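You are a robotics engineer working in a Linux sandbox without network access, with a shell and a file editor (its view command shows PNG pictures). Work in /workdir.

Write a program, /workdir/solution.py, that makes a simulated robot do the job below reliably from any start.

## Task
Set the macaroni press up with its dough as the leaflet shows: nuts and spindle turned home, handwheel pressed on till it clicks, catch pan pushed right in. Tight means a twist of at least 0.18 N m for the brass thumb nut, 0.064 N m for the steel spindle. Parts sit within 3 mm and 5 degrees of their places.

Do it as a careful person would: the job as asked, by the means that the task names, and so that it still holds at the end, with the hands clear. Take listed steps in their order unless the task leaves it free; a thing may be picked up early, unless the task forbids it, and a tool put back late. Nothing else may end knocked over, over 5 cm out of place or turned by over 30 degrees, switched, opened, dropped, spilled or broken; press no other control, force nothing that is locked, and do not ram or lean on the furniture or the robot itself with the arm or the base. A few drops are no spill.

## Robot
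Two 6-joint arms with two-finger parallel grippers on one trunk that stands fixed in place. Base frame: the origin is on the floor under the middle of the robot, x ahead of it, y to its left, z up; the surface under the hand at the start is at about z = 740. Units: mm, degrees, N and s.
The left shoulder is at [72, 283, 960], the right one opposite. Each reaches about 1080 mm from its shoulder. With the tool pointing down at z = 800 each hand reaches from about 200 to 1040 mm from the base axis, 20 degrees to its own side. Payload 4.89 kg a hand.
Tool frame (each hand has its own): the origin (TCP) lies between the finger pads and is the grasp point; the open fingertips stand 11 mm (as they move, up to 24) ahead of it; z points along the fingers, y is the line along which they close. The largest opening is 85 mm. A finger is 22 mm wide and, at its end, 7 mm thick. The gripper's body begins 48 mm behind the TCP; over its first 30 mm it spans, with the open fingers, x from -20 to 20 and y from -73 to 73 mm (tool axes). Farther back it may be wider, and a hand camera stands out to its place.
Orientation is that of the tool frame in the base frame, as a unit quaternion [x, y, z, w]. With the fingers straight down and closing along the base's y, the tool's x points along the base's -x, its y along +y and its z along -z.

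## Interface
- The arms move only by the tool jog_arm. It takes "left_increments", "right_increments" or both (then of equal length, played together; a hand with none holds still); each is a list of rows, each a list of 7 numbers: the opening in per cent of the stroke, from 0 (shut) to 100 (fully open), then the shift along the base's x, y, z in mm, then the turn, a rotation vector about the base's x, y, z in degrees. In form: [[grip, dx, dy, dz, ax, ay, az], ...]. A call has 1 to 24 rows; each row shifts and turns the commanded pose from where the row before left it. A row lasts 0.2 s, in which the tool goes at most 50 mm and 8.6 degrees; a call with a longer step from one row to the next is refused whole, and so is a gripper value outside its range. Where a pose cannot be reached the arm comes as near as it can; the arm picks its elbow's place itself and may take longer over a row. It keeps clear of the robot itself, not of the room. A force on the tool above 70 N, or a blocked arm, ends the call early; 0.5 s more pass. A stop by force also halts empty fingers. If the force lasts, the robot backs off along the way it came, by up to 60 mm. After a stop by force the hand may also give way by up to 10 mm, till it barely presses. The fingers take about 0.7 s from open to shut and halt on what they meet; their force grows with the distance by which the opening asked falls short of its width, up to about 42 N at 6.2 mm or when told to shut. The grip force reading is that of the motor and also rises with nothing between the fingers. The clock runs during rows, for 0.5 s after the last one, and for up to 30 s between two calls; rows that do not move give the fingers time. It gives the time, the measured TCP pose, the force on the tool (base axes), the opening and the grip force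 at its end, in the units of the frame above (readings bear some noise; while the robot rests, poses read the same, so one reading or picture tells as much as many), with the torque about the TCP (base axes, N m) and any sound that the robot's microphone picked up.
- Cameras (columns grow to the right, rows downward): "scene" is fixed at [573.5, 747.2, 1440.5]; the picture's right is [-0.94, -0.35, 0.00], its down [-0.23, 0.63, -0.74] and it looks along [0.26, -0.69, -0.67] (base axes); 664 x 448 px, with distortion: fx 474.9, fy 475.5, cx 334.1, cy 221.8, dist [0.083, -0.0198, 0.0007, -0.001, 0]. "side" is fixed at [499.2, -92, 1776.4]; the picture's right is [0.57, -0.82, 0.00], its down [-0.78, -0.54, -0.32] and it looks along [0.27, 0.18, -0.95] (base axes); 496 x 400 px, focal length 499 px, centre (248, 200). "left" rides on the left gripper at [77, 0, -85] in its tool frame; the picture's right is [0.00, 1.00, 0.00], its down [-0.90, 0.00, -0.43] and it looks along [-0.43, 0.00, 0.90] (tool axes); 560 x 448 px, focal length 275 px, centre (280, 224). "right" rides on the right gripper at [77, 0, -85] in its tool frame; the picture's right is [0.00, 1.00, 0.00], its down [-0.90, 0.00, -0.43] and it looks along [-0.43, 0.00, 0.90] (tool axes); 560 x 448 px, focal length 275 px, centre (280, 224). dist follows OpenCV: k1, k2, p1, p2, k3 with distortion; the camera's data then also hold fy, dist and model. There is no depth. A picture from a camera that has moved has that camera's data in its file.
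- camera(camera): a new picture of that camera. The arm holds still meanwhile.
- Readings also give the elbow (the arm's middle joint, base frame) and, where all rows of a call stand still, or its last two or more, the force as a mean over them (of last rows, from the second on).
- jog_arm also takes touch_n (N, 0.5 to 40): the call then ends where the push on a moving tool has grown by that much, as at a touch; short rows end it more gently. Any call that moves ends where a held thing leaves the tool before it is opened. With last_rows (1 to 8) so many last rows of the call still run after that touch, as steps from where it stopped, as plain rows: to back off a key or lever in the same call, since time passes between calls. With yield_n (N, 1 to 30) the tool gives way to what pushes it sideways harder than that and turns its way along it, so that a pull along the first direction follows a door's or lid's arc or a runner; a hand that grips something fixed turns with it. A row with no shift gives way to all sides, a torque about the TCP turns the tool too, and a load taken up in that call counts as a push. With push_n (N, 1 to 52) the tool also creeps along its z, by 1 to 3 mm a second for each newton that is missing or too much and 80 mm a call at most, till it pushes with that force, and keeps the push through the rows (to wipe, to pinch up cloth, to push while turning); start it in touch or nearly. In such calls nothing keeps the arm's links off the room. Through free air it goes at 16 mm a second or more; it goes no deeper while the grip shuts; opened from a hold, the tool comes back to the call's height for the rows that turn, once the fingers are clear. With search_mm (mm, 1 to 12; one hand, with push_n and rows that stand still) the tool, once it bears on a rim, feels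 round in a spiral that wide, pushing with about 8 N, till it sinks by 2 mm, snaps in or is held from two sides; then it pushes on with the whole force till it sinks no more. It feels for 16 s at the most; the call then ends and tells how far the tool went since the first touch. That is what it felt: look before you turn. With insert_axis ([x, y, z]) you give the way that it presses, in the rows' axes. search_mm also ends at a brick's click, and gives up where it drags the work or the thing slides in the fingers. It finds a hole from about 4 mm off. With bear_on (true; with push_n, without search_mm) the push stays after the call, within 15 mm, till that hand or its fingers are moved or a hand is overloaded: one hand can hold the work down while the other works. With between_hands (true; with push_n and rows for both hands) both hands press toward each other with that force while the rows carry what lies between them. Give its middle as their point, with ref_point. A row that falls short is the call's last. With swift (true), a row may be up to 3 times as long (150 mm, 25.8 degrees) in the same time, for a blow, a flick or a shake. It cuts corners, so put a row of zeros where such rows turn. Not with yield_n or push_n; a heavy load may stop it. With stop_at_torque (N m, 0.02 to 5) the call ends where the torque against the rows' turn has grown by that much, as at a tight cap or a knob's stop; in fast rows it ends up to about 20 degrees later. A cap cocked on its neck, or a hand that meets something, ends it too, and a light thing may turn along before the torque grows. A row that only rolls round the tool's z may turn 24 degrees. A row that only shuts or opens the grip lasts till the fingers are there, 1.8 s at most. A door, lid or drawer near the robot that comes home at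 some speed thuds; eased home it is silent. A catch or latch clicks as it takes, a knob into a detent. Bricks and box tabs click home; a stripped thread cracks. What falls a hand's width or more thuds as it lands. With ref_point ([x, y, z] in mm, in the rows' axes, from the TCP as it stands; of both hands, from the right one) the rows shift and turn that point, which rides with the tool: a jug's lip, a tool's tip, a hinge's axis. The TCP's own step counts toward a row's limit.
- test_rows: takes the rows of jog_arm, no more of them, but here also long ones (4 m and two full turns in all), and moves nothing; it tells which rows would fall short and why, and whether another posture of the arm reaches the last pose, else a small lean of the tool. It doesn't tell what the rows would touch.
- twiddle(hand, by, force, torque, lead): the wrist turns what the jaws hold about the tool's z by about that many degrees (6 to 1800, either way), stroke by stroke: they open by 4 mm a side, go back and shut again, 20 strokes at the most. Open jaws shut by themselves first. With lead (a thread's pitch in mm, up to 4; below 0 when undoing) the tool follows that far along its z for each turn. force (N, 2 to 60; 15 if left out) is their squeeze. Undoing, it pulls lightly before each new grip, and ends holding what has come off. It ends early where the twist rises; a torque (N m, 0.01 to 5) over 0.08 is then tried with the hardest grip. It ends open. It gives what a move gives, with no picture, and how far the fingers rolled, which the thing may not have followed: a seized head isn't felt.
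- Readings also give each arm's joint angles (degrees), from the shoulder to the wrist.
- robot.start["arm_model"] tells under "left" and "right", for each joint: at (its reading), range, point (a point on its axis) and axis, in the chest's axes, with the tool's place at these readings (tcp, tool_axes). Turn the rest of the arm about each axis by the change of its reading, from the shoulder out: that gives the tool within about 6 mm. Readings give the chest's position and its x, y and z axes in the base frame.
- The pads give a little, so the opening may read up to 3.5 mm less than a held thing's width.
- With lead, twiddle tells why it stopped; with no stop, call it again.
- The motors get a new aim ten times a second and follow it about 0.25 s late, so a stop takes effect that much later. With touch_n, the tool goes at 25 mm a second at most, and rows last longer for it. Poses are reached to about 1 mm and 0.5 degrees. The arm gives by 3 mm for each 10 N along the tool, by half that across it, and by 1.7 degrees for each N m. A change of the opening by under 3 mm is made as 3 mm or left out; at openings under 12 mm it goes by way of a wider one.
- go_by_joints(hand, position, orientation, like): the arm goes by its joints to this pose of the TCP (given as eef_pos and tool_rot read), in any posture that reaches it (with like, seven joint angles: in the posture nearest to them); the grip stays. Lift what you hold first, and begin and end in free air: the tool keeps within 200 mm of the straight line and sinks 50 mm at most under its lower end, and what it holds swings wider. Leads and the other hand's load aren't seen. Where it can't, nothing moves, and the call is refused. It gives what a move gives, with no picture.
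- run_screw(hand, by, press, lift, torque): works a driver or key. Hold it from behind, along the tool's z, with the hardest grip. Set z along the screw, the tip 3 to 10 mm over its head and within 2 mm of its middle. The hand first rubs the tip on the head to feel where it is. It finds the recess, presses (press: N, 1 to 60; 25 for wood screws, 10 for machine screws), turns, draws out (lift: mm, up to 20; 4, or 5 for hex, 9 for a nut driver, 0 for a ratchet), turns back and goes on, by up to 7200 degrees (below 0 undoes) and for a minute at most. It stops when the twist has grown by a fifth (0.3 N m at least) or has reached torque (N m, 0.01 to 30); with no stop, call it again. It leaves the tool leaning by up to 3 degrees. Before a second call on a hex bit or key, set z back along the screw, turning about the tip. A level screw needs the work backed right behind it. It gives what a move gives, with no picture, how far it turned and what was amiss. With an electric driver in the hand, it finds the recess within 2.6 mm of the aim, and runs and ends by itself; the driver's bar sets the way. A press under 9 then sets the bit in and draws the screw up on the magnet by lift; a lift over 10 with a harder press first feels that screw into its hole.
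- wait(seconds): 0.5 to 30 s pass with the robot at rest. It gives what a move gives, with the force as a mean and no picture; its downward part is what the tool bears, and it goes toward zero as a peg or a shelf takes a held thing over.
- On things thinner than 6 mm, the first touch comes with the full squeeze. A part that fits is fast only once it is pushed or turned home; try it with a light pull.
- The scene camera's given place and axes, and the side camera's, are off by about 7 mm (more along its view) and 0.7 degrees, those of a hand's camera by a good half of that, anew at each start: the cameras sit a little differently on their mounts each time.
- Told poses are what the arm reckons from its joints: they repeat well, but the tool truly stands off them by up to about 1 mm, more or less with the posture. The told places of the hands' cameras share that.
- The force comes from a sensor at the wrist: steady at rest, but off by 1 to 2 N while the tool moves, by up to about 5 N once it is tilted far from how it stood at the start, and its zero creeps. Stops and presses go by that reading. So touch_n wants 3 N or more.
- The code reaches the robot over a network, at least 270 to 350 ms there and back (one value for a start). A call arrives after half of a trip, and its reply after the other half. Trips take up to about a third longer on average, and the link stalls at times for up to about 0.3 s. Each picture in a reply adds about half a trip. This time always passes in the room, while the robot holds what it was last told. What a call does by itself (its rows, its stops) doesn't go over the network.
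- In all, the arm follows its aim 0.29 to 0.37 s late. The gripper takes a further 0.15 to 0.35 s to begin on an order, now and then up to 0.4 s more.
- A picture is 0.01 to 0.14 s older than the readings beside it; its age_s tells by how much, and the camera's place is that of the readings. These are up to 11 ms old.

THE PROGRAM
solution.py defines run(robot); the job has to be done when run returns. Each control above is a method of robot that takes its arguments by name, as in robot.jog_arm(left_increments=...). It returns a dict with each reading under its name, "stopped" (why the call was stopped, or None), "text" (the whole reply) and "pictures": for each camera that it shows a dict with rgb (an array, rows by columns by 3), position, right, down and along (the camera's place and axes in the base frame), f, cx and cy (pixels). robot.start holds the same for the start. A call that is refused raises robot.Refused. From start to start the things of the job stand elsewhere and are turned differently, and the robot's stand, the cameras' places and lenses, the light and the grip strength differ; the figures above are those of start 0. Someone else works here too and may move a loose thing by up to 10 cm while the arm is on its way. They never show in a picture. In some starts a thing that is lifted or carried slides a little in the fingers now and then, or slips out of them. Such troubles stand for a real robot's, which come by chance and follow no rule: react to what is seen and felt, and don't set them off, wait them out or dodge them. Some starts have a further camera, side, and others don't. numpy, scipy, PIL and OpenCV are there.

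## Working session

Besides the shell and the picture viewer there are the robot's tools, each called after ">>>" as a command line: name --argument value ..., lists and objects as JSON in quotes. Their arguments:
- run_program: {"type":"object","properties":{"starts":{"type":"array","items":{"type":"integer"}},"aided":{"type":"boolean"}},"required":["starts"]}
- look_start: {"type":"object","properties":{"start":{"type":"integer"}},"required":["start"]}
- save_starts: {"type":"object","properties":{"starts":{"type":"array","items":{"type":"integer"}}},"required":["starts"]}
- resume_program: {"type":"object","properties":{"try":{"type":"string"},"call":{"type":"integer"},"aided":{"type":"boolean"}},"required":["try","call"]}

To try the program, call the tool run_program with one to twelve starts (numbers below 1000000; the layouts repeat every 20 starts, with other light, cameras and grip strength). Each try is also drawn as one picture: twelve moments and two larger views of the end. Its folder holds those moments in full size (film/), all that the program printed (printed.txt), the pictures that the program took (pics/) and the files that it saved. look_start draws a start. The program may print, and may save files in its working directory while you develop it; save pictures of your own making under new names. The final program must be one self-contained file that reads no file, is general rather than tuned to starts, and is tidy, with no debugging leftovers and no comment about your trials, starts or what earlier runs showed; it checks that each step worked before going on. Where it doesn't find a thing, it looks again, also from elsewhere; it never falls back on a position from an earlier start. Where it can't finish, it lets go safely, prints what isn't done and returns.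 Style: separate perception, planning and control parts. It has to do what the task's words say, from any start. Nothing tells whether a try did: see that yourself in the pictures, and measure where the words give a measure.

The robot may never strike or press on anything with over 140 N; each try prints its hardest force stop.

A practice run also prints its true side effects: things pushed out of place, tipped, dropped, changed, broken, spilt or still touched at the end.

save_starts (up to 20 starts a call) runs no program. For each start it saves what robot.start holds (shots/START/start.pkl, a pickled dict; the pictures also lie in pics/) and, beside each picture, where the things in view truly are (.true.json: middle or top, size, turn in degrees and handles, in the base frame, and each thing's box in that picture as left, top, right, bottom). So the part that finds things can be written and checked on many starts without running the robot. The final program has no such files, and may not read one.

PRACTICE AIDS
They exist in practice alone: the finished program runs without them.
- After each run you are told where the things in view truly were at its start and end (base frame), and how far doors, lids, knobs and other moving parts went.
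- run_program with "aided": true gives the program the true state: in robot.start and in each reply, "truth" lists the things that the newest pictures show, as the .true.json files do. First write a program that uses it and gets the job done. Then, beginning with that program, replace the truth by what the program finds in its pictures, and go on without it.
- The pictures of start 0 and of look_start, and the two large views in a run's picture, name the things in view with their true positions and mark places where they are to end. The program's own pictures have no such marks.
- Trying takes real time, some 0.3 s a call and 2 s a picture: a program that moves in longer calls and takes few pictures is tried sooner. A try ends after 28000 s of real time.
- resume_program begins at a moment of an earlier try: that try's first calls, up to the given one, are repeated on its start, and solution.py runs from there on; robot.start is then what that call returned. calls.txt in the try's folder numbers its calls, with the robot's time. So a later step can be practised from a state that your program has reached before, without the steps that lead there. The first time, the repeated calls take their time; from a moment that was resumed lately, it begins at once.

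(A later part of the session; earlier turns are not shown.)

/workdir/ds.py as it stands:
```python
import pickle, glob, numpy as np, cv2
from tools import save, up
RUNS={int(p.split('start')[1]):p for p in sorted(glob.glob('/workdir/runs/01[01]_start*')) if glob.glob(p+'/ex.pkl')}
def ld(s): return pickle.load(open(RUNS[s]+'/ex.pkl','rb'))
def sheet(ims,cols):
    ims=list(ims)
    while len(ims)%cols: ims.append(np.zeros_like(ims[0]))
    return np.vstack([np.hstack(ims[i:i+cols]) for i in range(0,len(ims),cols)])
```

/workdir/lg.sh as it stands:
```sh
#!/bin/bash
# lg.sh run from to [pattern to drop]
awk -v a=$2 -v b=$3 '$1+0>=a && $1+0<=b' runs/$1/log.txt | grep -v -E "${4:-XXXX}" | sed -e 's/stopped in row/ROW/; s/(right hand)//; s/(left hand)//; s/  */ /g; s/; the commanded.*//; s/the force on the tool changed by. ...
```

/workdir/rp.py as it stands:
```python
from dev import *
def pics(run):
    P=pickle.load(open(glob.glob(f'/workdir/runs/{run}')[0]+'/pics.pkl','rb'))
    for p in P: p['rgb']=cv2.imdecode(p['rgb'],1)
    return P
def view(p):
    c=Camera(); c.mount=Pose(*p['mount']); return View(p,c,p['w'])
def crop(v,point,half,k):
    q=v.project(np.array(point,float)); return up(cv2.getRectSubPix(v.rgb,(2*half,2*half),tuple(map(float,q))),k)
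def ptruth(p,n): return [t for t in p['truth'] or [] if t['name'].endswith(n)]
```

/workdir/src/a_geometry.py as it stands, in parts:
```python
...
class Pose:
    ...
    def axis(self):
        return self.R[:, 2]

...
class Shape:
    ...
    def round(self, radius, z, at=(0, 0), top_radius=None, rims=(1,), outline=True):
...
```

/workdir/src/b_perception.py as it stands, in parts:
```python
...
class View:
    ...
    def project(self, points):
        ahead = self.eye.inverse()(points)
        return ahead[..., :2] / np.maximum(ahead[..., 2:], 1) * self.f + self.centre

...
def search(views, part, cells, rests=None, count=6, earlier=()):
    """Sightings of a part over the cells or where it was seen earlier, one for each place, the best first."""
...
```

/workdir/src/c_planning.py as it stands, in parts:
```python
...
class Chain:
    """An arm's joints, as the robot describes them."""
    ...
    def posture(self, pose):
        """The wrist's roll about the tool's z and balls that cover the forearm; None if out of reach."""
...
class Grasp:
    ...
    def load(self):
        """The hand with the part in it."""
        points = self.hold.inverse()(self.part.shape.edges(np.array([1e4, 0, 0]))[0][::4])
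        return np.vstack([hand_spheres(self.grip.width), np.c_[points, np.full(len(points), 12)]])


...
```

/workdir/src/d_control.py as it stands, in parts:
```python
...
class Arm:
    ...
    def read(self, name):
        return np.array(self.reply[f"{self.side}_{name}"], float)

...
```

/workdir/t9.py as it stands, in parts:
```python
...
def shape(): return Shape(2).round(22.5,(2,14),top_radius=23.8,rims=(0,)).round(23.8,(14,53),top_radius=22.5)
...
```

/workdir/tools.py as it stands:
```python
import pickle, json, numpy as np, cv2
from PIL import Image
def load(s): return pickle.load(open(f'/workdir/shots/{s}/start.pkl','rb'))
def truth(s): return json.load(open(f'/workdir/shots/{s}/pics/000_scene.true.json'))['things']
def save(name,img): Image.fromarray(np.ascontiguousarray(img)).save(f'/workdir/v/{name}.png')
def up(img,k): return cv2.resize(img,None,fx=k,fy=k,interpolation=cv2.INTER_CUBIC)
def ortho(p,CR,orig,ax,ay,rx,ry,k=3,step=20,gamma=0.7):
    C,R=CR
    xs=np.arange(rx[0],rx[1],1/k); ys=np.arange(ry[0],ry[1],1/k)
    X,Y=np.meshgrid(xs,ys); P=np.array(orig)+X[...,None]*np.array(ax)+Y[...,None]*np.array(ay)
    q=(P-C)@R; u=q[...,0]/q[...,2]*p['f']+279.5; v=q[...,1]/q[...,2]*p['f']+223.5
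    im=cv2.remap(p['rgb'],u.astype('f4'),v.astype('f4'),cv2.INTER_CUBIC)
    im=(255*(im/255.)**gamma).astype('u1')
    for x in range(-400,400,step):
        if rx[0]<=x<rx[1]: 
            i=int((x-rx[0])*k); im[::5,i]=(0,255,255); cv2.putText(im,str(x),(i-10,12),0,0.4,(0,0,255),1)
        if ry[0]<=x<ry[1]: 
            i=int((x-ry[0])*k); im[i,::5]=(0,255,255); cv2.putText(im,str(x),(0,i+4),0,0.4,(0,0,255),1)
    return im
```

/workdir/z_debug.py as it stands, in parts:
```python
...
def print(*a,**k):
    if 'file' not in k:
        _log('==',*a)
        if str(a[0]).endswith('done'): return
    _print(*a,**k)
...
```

```bash
cd /workdir && cat > t50.py <<'E'
from rp import *
ims=[]
for r,ks in (('120',(49,55,76)),('122',(23,49,93)),('125',(17,))):
    P=pics('027_start'+r)
    for k in ks:
        for j in (k,k+1):
            v=view(P[j]); t=ptruth(P[j],'spindle')
            ims.append(crop(v,t[0]['centre'],100,2) if t else np.zeros((400,400,3),np.uint8))
save('a',sheet(ims,5))
E
python t50.py; grep -E "blocked" -B3 runs/027_start120/log.txt | cut -c1-190 | sed 's/  */ /g' | head -24
```

```text
 433.4 jog r n4 p[ 812.3 -279.8 859.4] roll40 w23.9/0 ff46.9 F[-0.1 1.9 0. ] Mz0.08 
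 435.6 jog r n20 {'touch_n': 3} p[ 812.5 -279.9 851.3] roll39 w23.9/0 ff46.9 F[0. 1.6 0.5] Mz0.05 stopped in row 7 (right hand): the force on the tool changed by as much as was asked; th
 437.1 jog r n1 p[ 812.5 -279.9 851.3] roll39 w43.6/43 ff0.0 F[-0.1 2.2 0.3] Mz0.09 
 438.6 jog r n7 p[ 807.9 -282.8 851.4] roll38 w43.6/43 ff0.1 F[-0.4 1.2 0. ] Mz0.05 stopped in row 4 (right hand): the arm was blocked (forearm on something outside); the commanded pos
 438.6 == spindle: stopped in row 4 (right hand): the arm was blocked (forearm on something outside); the commanded pose is now the measured one
 440.0 jog r n2 p[ 807.8 -282.7 851.1] roll38 w43.6/43 ff0.1 F[-0.6 1.4 0.2] Mz0.02 
 441.6 jog r n1 p[ 807.7 -282.8 850.7] roll38 w55.6/56 ff0.2 F[ 0. 1.5 -0.2] Mz0.11 
 443.2 jog r n8 {'touch_n': 12} p[ 804.6 -282.2 850.1] roll37 w55.6/56 ff0.1 F[-0.4 1.2 0.4] Mz0.05 stopped in row 5 (right hand): the arm was blocked (forearm on something outside); th
 444.8 jog r n18 p[ 804.2 -282.5 879.9] roll37 w85.1/85 ff0.0 F[-0.4 1.9 0.3] Mz0.06 stopped in row 4 (right hand): the arm was blocked; the commanded pose is now the measured one 
 444.8 == spindle: stopped in row 4 (right hand): the arm was blocked; the commanded pose is now the measured one
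 446.2 jog r n2 p[ 804.2 -282.4 879.7] roll37 w85.1/85 ff0.0 F[-0.2 1.9 0.4] Mz0.09 
 447.4 jog r n1 p[ 804.2 -282.4 879.7] roll37 w85.1/85 ff0.0 F[-0.2 2. 0.7] Mz0.08 
 449.1 jog r n8 {'touch_n': 12} p[ 799.8 -281.8 879.6] roll36 w85.1/85 ff0.1 F[-0.5 1.5 0.1] Mz0.04 stopped in row 5 (right hand): the arm was blocked (forearm on something outside); th
 450.6 jog r n24 p[ 800.2 -281.8 919.6] roll36 w85.1/85 ff0.1 F[-0.4 2.5 0. ] Mz0.06 stopped in row 4 (right hand): the arm was blocked; the commanded pose is now the measured one 
 450.6 == spindle: stopped in row 4 (right hand): the arm was blocked; the commanded pose is now the measured one
--
1208.4 jog r n1 p[ 782.7 -368.7 770.7] roll-59 w20.9/0 ff46.6 F[-1.4 0.2 3.8] Mz0.02 
1211.0 jog r n8 p[ 782.4 -368.6 813.6] roll-59 w20.9/0 ff46.6 F[-0.7 -0.2 -0.9] Mz0.03 
1211.0 plan_put_down 1.16 [ 791.3 -268.8 749. ] y120 t0.0
1218.6 jog r n30 p[ 789.3 -284. 885.5] roll38 w20.9/0 ff47.2 F[0.2 0.9 0.2] Mz0.14 stopped in row 5 (right hand): the arm was blocked; the commanded pose is now the measured one 
1218.6 == spindle: stopped in row 5 (right hand): the arm was blocked; the commanded pose is now the measured one
--
1223.1 jog r n11 {'touch_n': 12} p[ 789.3 -284.1 924.1] roll37 w20.9/0 ff46.5 F[-0.1 1.5 -0.9] Mz0.1 
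1224.5 jog r n2 p[ 789.3 -284.1 924.2] roll37 w20.9/0 ff46.5 F[-0.3 1.5 -0.8] Mz0.07 
```

View /workdir/v/a.png

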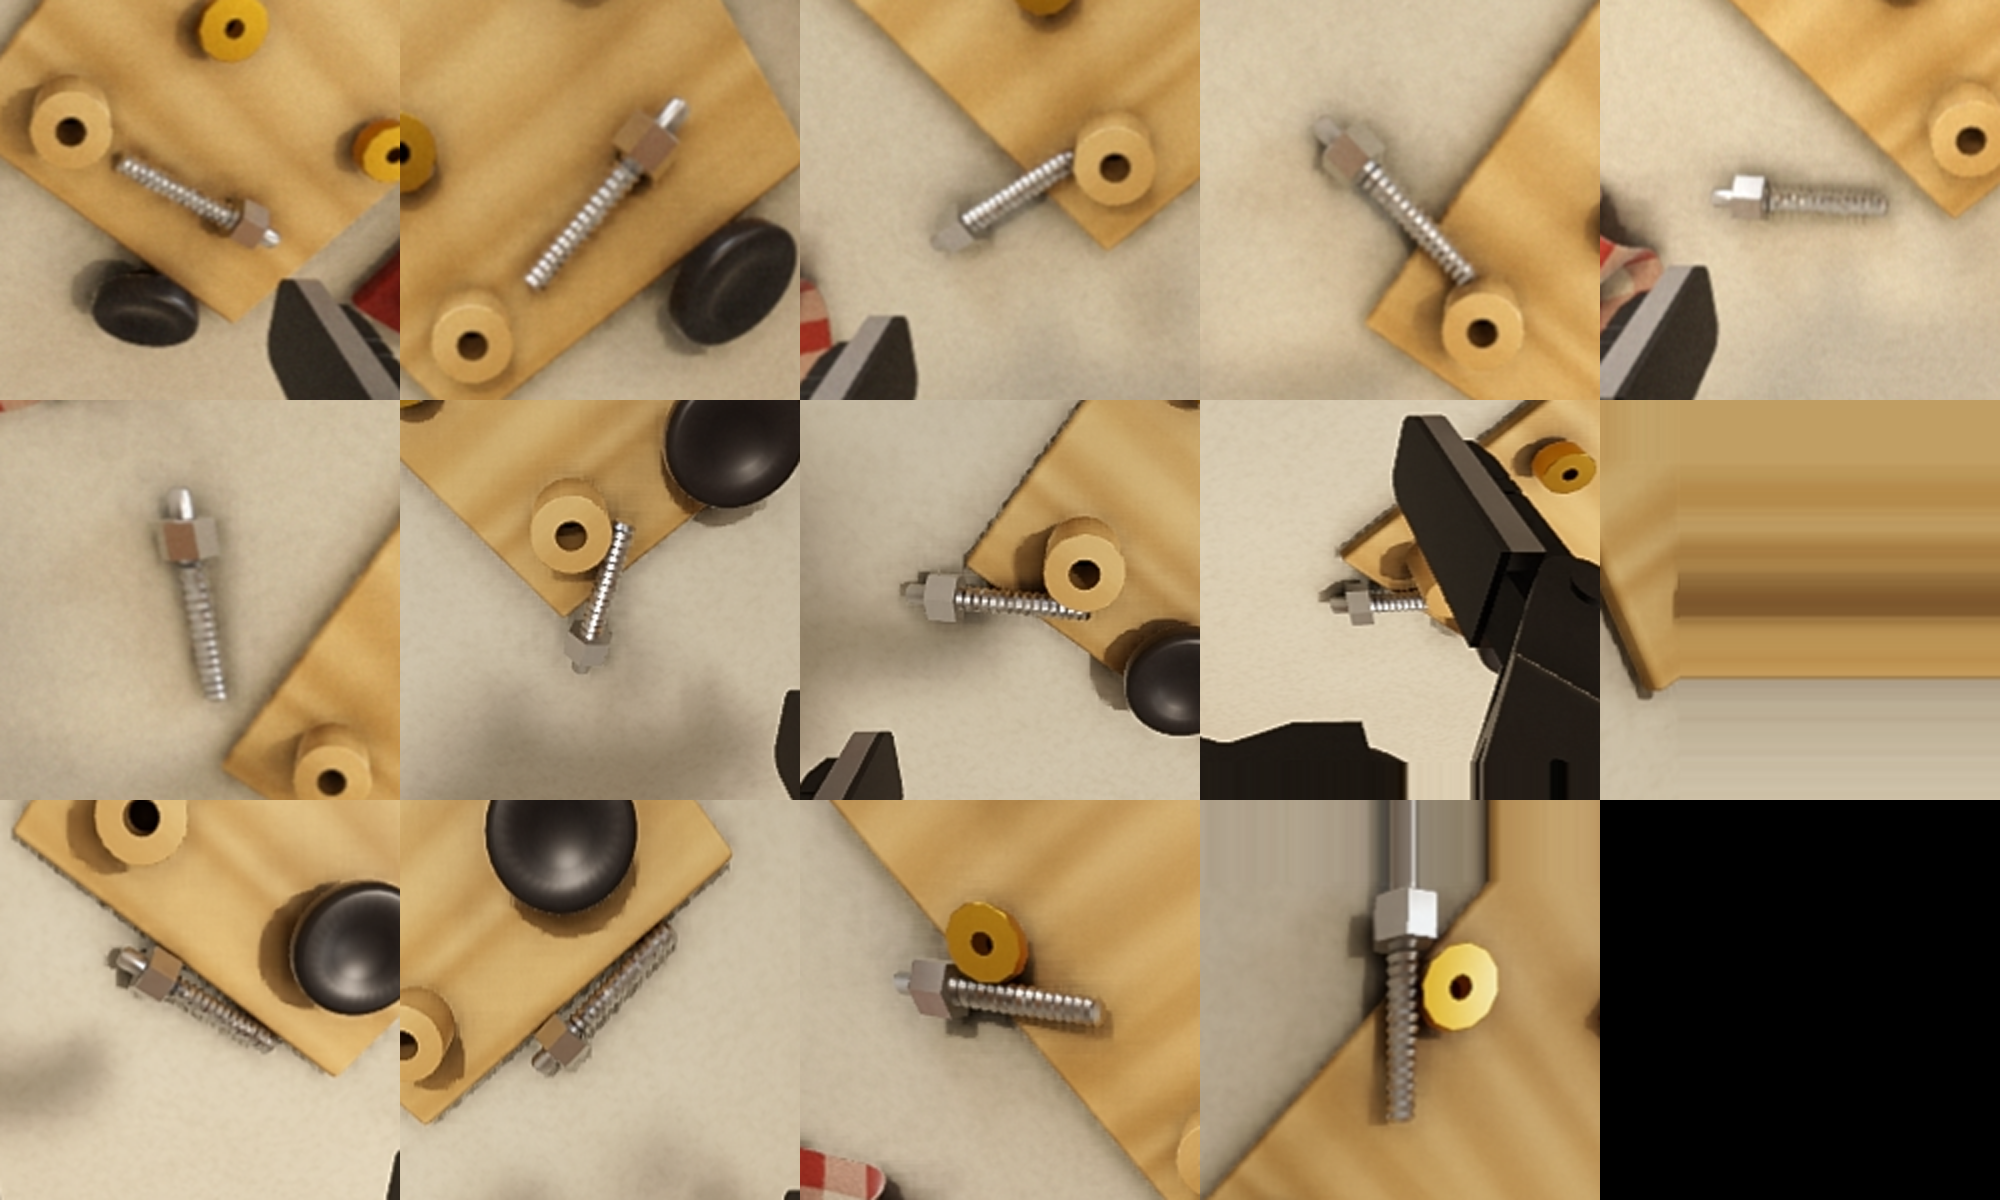

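```bash
cd /workdir && W=200 ./lg.sh 027_start120 403 436 | tail -14; cat > t51.py <<'E'
from rp import *
st=pickle.load(open(glob.glob('shots/*/start.pkl')[0],'rb'))
for r in ('120','122','125','131','132'):
    P=pics('027_start'+r); L=open(f'runs/027_start{r}/log.txt').read().split('\n'); k=None; last=None
    import re
    for l in L:
        m=re.search(r'look #(\d+)',l)
        if m: k=int(m[1])
        if 'forearm' in l and 'jog' in l and k!=last:
            last=k; v=view(P[k]); c=Chain(st,P[k]['side']); po=c.posture(v.tool)
            print(r,k,l[:7],re.search(r'p\[.*?\]',l)[0],'tool',v.tool.p.round(),'axis',v.tool.axis.round(2),'balls',po and po[1][::4,:3].round().tolist())
E
python t51.py; ls runs/027_start120/film
```

```text
 403.6 recognise spindle [51, 52] 0.52 ev70 t91 [ 804.7 -185.4 758.3] [(803, -185, 758, 11, 86)]
 403.6 grasp 2.30 grip (0, 0, 68) lean -75 spare 20 [ 797.8 -156.3 777.4] y103 t164.3
 413.4 jog r n26 p[ 794.4 -144.2 825.7] roll93 w43.2/43 ff0.1 F[-0.3 -0.3 0.9] Mz0.06 
 413.4 look #53 r [ 0. -0.6 0. ]
 417.4 jog r n13 {'touch_n': 5.0} p[ 797.3 -155.8 778.2] roll92 w43.2/43 ff0.2 F[-0.1 0.1 0.1] Mz0.04 
 418.8 jog r n2 p[ 797.3 -155.5 778.4] roll92 w43.2/43 ff0.0 F[-0.3 0.1 0.6] Mz0.06 
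 420.6 jog r n1 p[ 797.3 -155.7 778.6] roll92 w23.9/0 ff46.7 F[-0.1 0.6 0.8] Mz0.04 
 423.2 jog r n8 p[ 797.1 -155.8 823.3] roll92 w23.9/0 ff46.6 F[-0.2 -0.3 -0.5] Mz0.02 
 423.2 plan_put_down 1.16 [ 811.9 -259.5 749. ] y90 t0.0
 431.1 jog r n29 p[ 810.5 -279.3 868.3] roll41 w23.9/0 ff46.5 F[-0.7 1.8 -0.6] Mz0.02 
 431.1 look #54 r [-0.1 0.5 0.7]
 431.1 held spindle 0.55 [0. 0. 0. 0. 0. 0.] at [ 810.3 -259.3 838.1] t0 [(810, -259, 839, -30, 5)]
 433.4 jog r n4 p[ 812.3 -279.8 859.4] roll40 w23.9/0 ff46.9 F[-0.1 1.9 0. ] Mz0.08 
 435.6 jog r n20 {'touch_n': 3} p[ 812.5 -279.9 851.3] roll39 w23.9/0 ff46.9 F[0. 1.6 0.5] Mz0.05 ROW 7 : TOUCH
120 54  438.6  p[ 807.9 -282.8  851.4] tool [ 810. -279.  869.] axis [ 0.    0.97 -0.26] balls [[389.0, -515.0, 1212.0], [530.0, -559.0, 1120.0], [672.0, -603.0, 1029.0], [732.0, -533.0, 1006.0], [809.0, -512.0, 932.0]]
120 174 1226.2  p[ 791.6 -284.7  919.6] tool [ 780. -382.  817.] axis [ 0.04  0.26 -0.96] balls [[334.0, -476.0, 1280.0], [472.0, -507.0, 1179.0], [610.0, -539.0, 1078.0], [664.0, -464.0, 1052.0], [771.0, -445.0, 1050.0]]
122 22  177.0  p[ 756.5 -445.5  860.3] tool [ 759. -433.  869.] axis [ 0.    0.97 -0.26] balls [[359.0, -583.0, 1214.0], [490.0, -659.0, 1128.0], [621.0, -734.0, 1041.0], [696.0, -679.0, 1020.0], [759.0, -667.0, 932.0]]
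122 82  687.5  p[ 759.3 -410.6  931.8] tool [ 747. -477.  820.] axis [-0.    0.11 -0.99] balls [[312.0, -495.0, 1294.0], [446.0, -539.0, 1192.0], [580.0, -582.0, 1090.0], [640.0, -513.0, 1064.0], [748.0, -503.0, 1060.0]]
122 90  788.5  p[ 757.9 -435.3  857.1] tool [ 759. -434.  869.] axis [ 0.    0.96 -0.26] balls [[358.0, -583.0, 1215.0], [489.0, -659.0, 1128.0], [620.0, -734.0, 1042.0], [695.0, -680.0, 1020.0], [758.0, -667.0, 933.0]]
125 79  552.6  p[ 630.3 -432.4  937.6] tool [ 557. -353.  808.] axis [ 0.52  0.42 -0.74] balls [[236.0, -499.0, 1339.0], [260.0, -511.0, 1167.0], [285.0, -523.0, 995.0], [328.0, -451.0, 952.0], [431.0, -454.0, 987.0]]
131 60  522.8  p[ 762.2 -327.2  852.1] tool [ 764. -337.  868.] axis [ 0.01  0.97 -0.26] balls [[361.0, -539.0, 1235.0], [494.0, -595.0, 1136.0], [626.0, -651.0, 1037.0], [692.0, -587.0, 1013.0], [762.0, -570.0, 931.0]]
132 21  183.2  p[ 765.2 -431.5  943.8] tool [ 688. -216.  814.] axis [ 0.6   0.36 -0.71] balls [[327.0, -423.0, 1291.0], [386.0, -425.0, 1127.0], [445.0, -427.0, 963.0], [463.0, -343.0, 922.0], [542.0, -304.0, 986.0]]
00_0s.png
01_41s.png
02_91s.png
03_155s.png
04_220s.png
05_312s.png
06_436s.png
07_599s.png
08_806s.png
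09_997s.png
10_1169s.png
11_1312s.png
```

```bash
cd /workdir && cat > t50.py <<'E'
from ds import *
a=cv2.cvtColor(cv2.imread('runs/027_start120/film/06_436s.png'),cv2.COLOR_BGR2RGB); print(a.shape)
b=cv2.cvtColor(cv2.imread('start0/pics/000_scene.png'),cv2.COLOR_BGR2RGB)
b=cv2.resize(b,None,fx=a.shape[0]/b.shape[0],fy=a.shape[0]/b.shape[0])
save('a',np.hstack([a,b]))
E
python t50.py; python - <<'E'
import json,glob
for s in sorted(glob.glob('/workdir/shots/*'))[:20]:
    names={}
    for f in glob.glob(s+'/pics/*.true.json'):
        d=json.load(open(f)); d=d if isinstance(d,list) else d.get('things',d)
        for t in d: names[t['name']]=t
    print(s.split('/')[-1],[(n,[int(x) for x in t.get('centre',t.get('top',[]))],[int(x) for x in t.get('size',[])]) for n,t in names.items() if not any(k in n for k in ('press s','die','barrel','dough','plunger','bridge','pan','nut','spindle','handwheel','board','leaflet'))]) if s.endswith(('/0','/2','/5')) else None
E
```

```text
(400, 640, 3)
0 []
2 [('blue t-shirt', [698, 454, 784], [])]
5 [('red napkin', [619, -509, 758], [])]
```

View /workdir/v/a.png

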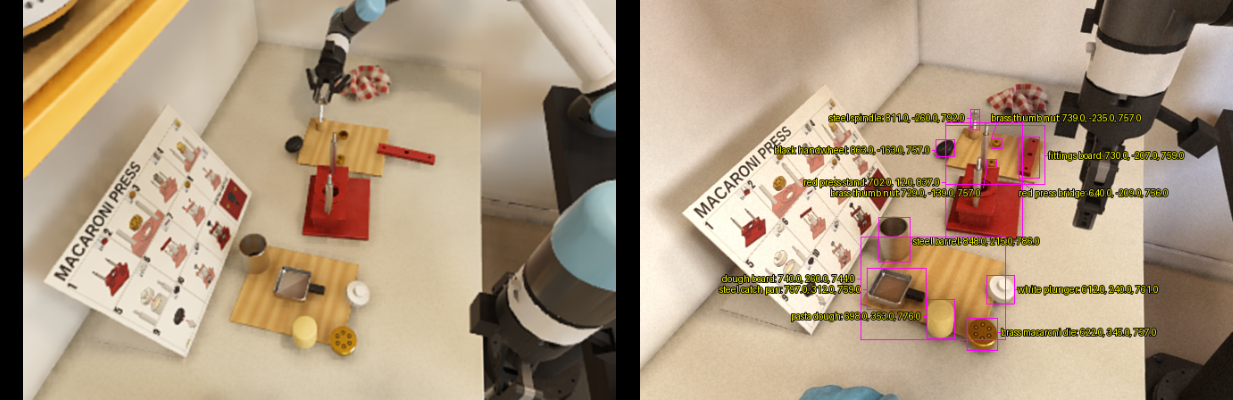

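```bash
cd /workdir
cat > t52.py <<'E'
import re,sys,numpy as np
n=0
for l in open('/tmp/rec.txt'):
    m=re.match(r'(\d\d\d) *([\d.]+) recognise (\w+) \[(\d+), \d+\] (None|([\d.]+) ev(\d+) t(\d+) \[(.*?)\]) (\[.*\])',l)
    if m[3]=='spindle': continue
    n+=1; T=eval(m[10])
    if m[5]=='None': print(l[:120].rstrip()); continue
    p=np.array(m[9].split(),float); t=min(T,key=lambda t:np.linalg.norm(p-t[:3]),default=None)
    if t is None or np.linalg.norm(p-t[:3])>(4 if m[3]!='pan' else 22) or abs(int(m[8])-t[4])>6: print(l[:130].rstrip())
print(n)
E
python t52.py; for s in 126 129 131 132; do W=150 ./lg.sh 027_start$s 0 900 'jog|look|search|stand|held' | grep -E "DROP|grasp|put_down|==|RESULT|recog" | grep -A14 -E "DROP (nut|handwheel|die)" | grep -v -E "done|DROP" | cut -c1-125 | head -$([ $s = 129 ] && echo 60 || echo 0); done
```

```text
120 267.9 recognise bridge [34, 35] None []
120 267.9 recognise bridge [34, 35] 0.93 ev184 t0 [ 576.3 -206.5 747.1] []
120 275.5 recognise bridge [36, 37] 0.88 ev227 t0 [ 576.3 -206.4 746.9] []
120 315.9 recognise bridge [40, 41] 0.89 ev230 t0 [ 578.4 -194.2 746.9] [(578, -194, 747, -90, 180)]
126 278.4 recognise nut [31, 32] None [(631, -276, 757, -16, 0), (847, -766, 748, 160, 180)]
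126 278.4 recognise nut [31, 32] None [(631, -276, 757, -16, 0), (847, -766, 748, 160, 180)]
129 389.2 recognise handwheel [42, 43] None [(737, -114, 760, 39, 162)]
129 627.9 recognise die [65, 66] None [(503, 269, 753, 147, 13)]
129 627.9 recognise die [65, 66] None [(503, 269, 753, 147, 13)]
129 673.3 recognise die [74, 75] 0.62 ev71 t6 [503.1 269.5 752.2] [(503, 269, 753, 147, 13)]
129 725.5 recognise die [80, 81] 0.63 ev72 t6 [502.8 269.9 752.8] [(503, 269, 753, 149, 13)]
132 130.9 recognise nut [17, 18] 0.75 ev90 t6 [ 726.3 -192.5 751.6] [(726, -193, 757, 1, 180), (661, -341, 757, 111, 0)]
132 209.8 recognise nut [22, 23] None [(747, -602, 753, -88, 90), (661, -341, 757, 111, 0)]
132 260.6 recognise nut [28, 29] None [(747, -602, 753, -88, 90), (710, -510, 754, 48, 90)]
132 260.6 recognise nut [28, 29] None [(747, -602, 753, -88, 90), (710, -510, 754, 48, 90)]
132 586.3 recognise bridge [67, 68] 0.83 ev205 t0 [ 569.2 -240.9 756.2] [(569, -240, 756, -7, 180)]
132 593.5 recognise bridge [69, 70] 0.78 ev183 t0 [ 569.3 -240.9 756. ] [(569, -240, 756, -7, 180)]
132 636.6 recognise bridge [73, 74] 0.49 ev62 t0 [ 607.9 -253. 756.1] [(626, -259, 756, -20, 180)]
132 644.1 recognise bridge [75, 76] 0.83 ev208 t0 [ 625.9 -259.6 756. ] [(626, -259, 756, -20, 180)]
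134 378.6 recognise nut [45, 46] None [(707, -97, 757, -120, 0), (559, -66, 753, -7, 156)]
134 378.6 recognise nut [45, 46] None [(707, -97, 757, -120, 0), (559, -66, 753, -7, 156)]
134 432.7 recognise nut [51, 52] 0.46 ev27 t55 [695.5 -76.3 759.9] [(695, -76, 762, -145, 90), (559, -66, 753, -7, 156)]
134 568.5 recognise pan [64, 65] None [(674, 400, 759, -75, 0)]
134 568.5 recognise pan [64, 65] 0.47 ev12 t163 [687.1 408.5 761.1] [(674, 400, 759, -75, 0)]
107
 127.6 recognise nut [17, 18] 0.86 ev114 t0 [ 705.5 -217.8 756.9] [(705, -219, 757, 179, 0), (628, -303, 757, 0, 0)]
 127.6 grasp 0.16 grip (0, 0, 11) lean 0 spare 20 [ 705.5 -217.8 776.8] y108 t180.0
 144.9 RESULT nut 1 26s [(706, -218, 781, 177, 0), (628, -303, 757, 0, 0)]
 172.7 recognise nut [21, 22] 0.80 ev102 t0 [ 712.5 -243.1 757. ] [(712, -244, 757, 132, 0), (628, -303, 757, 0, 0)]
 172.7 grasp 0.54 grip (0, 0, 11) lean 0 spare 20 [ 712.5 -243.1 776.8] y120 t180.0
 190.4 RESULT nut 2 27s [(711, -244, 782, 132, 0), (628, -303, 757, 0, 0)]
 197.0 plan_put_down 0.48 [ 780. -393.1 740. ] y60 t0.0
 221.4 recognise handwheel [26, 27] 0.68 ev100 t37 [ 771.6 -153. 757.3] [(772, -154, 758, 32, 43)]
 221.4 grasp 0.34 grip (0, 0, 20.5) lean 15 spare 20 [ 779.8 -152.5 772.8] y-179 t158.3
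 239.5 plan_put_down 0.53 [795. -77.5 740. ] y60 t0.0
 261.5 recognise handwheel [30, 31] 0.89 ev139 t0 [794.1 -77.8 753. ] [(794, -79, 753, 85, 0)]
 261.5 grasp 0.02 grip (0, 0, 20.5) lean 0 spare 20 [794.1 -77.8 770.8] y-164 t180.0
 278.3 RESULT handwheel 0 65s [(794, -79, 777, 84, 0)]
 305.1 recognise handwheel [34, 35] 0.74 ev111 t38 [816.2 -78.5 758. ] [(816, -80, 758, -63, 43)]
 305.1 grasp 0.18 grip (0, 0, 20.5) lean 0 spare 20 [815.1 -89.3 772. ] y-100 t142.3
 324.1 plan_put_down 0.47 [795. -74.4 740. ] y-150 t0.0
 347.6 recognise handwheel [38, 39] 0.88 ev139 t0 [793.4 -74.7 753.1] [(793, -76, 753, -137, 0)]
 347.6 grasp 0.02 grip (0, 0, 20.5) lean 0 spare 20 [793.4 -74.7 770.8] y-165 t180.0
 363.6 RESULT handwheel 1 68s [(793, -76, 778, -137, 0)]
 389.2 recognise handwheel [42, 43] None [(737, -114, 760, 39, 162)]
 389.2 recognise handwheel [42, 43] 0.69 ev130 t166 [ 736.7 -113.2 763.7] [(737, -114, 760, 39, 162)]
 398.7 recognise handwheel [44, 45] 0.72 ev146 t165 [ 736.3 -113.1 762.6] [(737, -114, 760, 39, 162)]
 398.7 grasp 1.89 grip (0, 0, 2) lean -120 spare 20 [ 741.7 -119.8 784.6] y-63 t135.0
 424.5 plan_put_down 1.83 [795. -89.8 757.6] y-136 t65.0
 451.8 recognise handwheel [48, 49] 0.73 ev114 t37 [789.8 -93.8 758.3] [(790, -95, 758, 114, 43)]
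 451.8 grasp 0.35 grip (0, 0, 20.5) lean 15 spare 20 [796.6 -98.7 773.7] y140 t157.5
 470.7 plan_put_down 0.41 [795. -83.8 740. ] y30 t0.0
 493.1 recognise handwheel [52, 53] 0.88 ev137 t0 [794.6 -84. 753.2] [(795, -85, 753, -153, 0)]
 493.1 grasp 0.01 grip (0, 0, 20.5) lean 0 spare 20 [794.6 -84. 770.9] y-165 t180.0
 509.9 RESULT handwheel 2 129s [(795, -86, 777, -154, 0)]
 516.4 plan_put_down 0.39 [795. -84. 740.] y0 t0.0
 543.0 recognise die [57, 58] 0.63 ev73 t0 [550.3 278.1 756.9] [(551, 278, 757, 141, 0)]
--
 584.7 recognise die [61, 62] 0.63 ev73 t0 [546.1 266.7 756.8] [(547, 267, 757, 133, 0)]
 584.7 grasp 0.03 grip (0, 0, 8) lean 0 spare 20 [546.1 266.7 775.2] y165 t180.0
 601.2 RESULT die 1 24s [(547, 266, 782, 133, 0)]
 627.9 recognise die [65, 66] None [(503, 269, 753, 147, 13)]
 627.9 recognise die [65, 66] None [(503, 269, 753, 147, 13)]
 627.9 == die: it is not where it was
 673.3 recognise die [74, 75] 0.62 ev71 t6 [503.1 269.5 752.2] [(503, 269, 753, 147, 13)]
 673.3 grasp 0.00 grip (0, 0, 8) lean 0 spare 20 [501.4 269.8 770.4] y-180 t174.5
 725.5 recognise die [80, 81] 0.63 ev72 t6 [502.8 269.9 752.8] [(503, 269, 753, 149, 13)]
 725.5 grasp 0.09 grip (0, 0, 8) lean 0 spare 20 [500.9 269.9 771. ] y-102 t173.9
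 743.7 RESULT die 2 124s [(503, 270, 779, 149, 13)]
 750.3 plan_put_down 0.24 [465. 194.9 740. ] y30 t0.0
 778.7 recognise spindle [85, 86] 0.68 ev130 t0 [ 723.3 -272.1 792.5] [(723, -273, 792, -87, 0)]
 778.7 grasp 0.00 grip (0, 0, 68) lean 0 spare 20 [ 723.3 -272.1 832.3] y-177 t180.0
 793.6 RESULT spindle 0 28s [(723, -273, 838, -87, 0)]
```

```bash
cd /workdir && cat > t50.py <<'E'
from rp import *
ims=[]
def add(r,ks,name,near=None,half=50):
    P=pics('027_start'+r)
    for k in ks:
        v=view(P[k]); T=ptruth(P[k],name); t=min(T,key=lambda t:np.linalg.norm(np.array(t['centre'])-near)) if near else T[0]
        ims.append(cv2.resize(crop(v,t['centre'],half,1),(380,380),interpolation=cv2.INTER_CUBIC)); print(r,k,t['tilt'],end='; ')
import re
L=open('runs/027_start132/log.txt').read(); k0=int(re.search(r'recognise bridge \[(\d+)',L)[1])
add('132',(k0,k0+1,69,70),'bridge',half=125)
add('132',(17,18),'nut',[726,-193,757])
add('134',(45,46),'nut',[559,-66,753]); add('134',(51,52),'nut',[695,-76,762]);  add('132',(28,29),'nut',[710,-510,754]); add('129',(65,66,74),'die')
save('a',sheet(ims,5))
E
python t50.py
```

```text
132 63 6; 132 64 6; 132 69 180; 132 70 180; 132 17 180; 132 18 180; 134 45 156; 134 46 156; 134 51 90; 134 52 90; 132 28 90; 132 29 90; 129 65 13; 129 66 13; 129 74 13; 
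```

View /workdir/v/a.png

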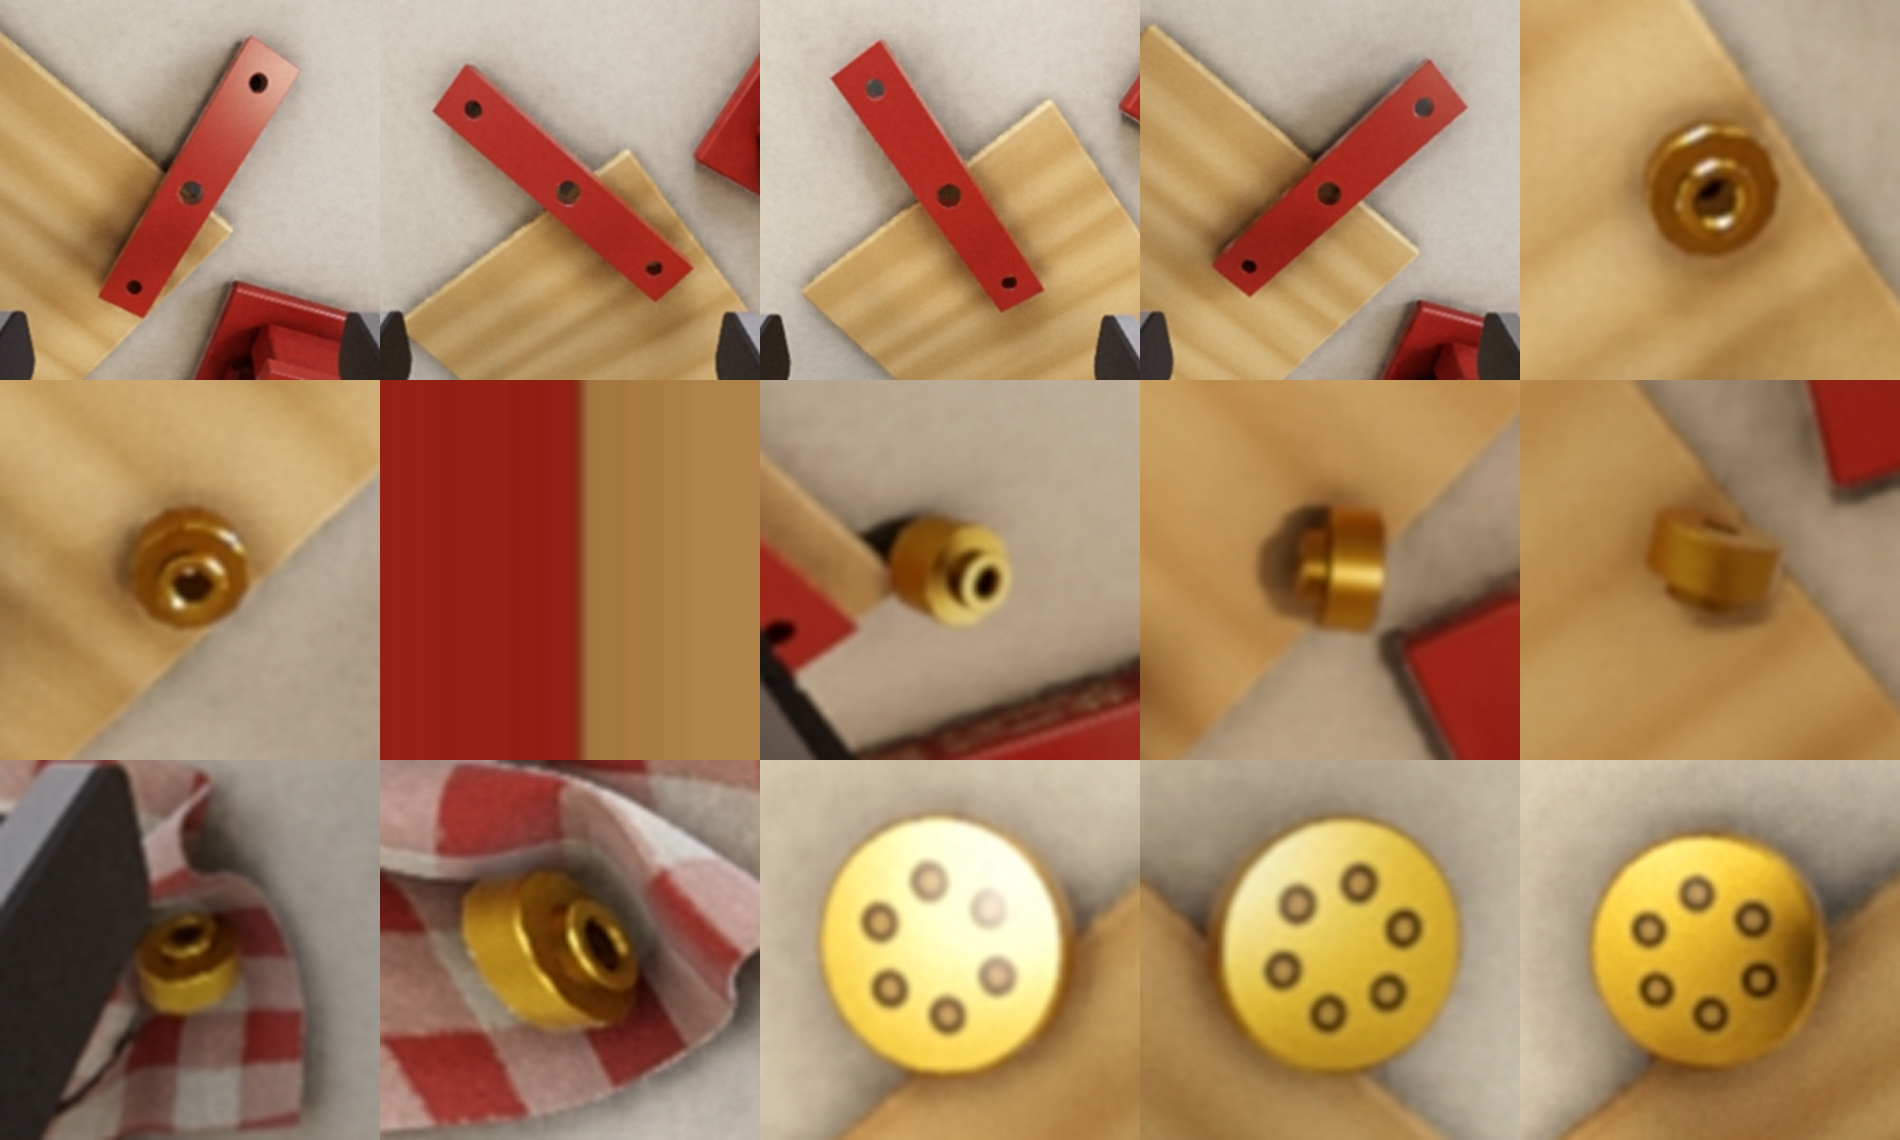

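```bash
cd /workdir && cat > t50.py <<'E'
from rp import *
ims=[]
for r in ('120','122','125','129','131','132','134'):
    P=pics('027_start'+r)
    for close in (True,False):
        for k,p in enumerate(P):
            T=ptruth(p,'spindle')
            if not T or T[0]['tilt']<20 or p['held']: continue
            v=view(p); q=v.project(np.array(T[0]['centre'],float))
            if (v.tool.p[2]<950)==close and v.tool.p[2]>870 and 80<q[0]<480 and 60<q[1]<260: break
        else: continue
        du, dv = (cv2.Sobel(v.image, cv2.CV_32F, *order, scale=1 / 8) for order in ((1, 0), (0, 1)))
        e=np.sqrt(cv2.GaussianBlur((du*du+dv*dv).sum(2),(0,0),1.3))
        h=80 if close else 45
        c=lambda im:cv2.resize(cv2.getRectSubPix(im,(2*h,2*h),tuple(map(float,q))),(240,240),interpolation=cv2.INTER_CUBIC)
        ims+=[c(v.rgb),c(cv2.cvtColor(np.clip(e*12,0,255).astype(np.uint8),cv2.COLOR_GRAY2RGB))]
save('a',sheet(ims,8))
E
python t50.py
```

```text
(no output)
```

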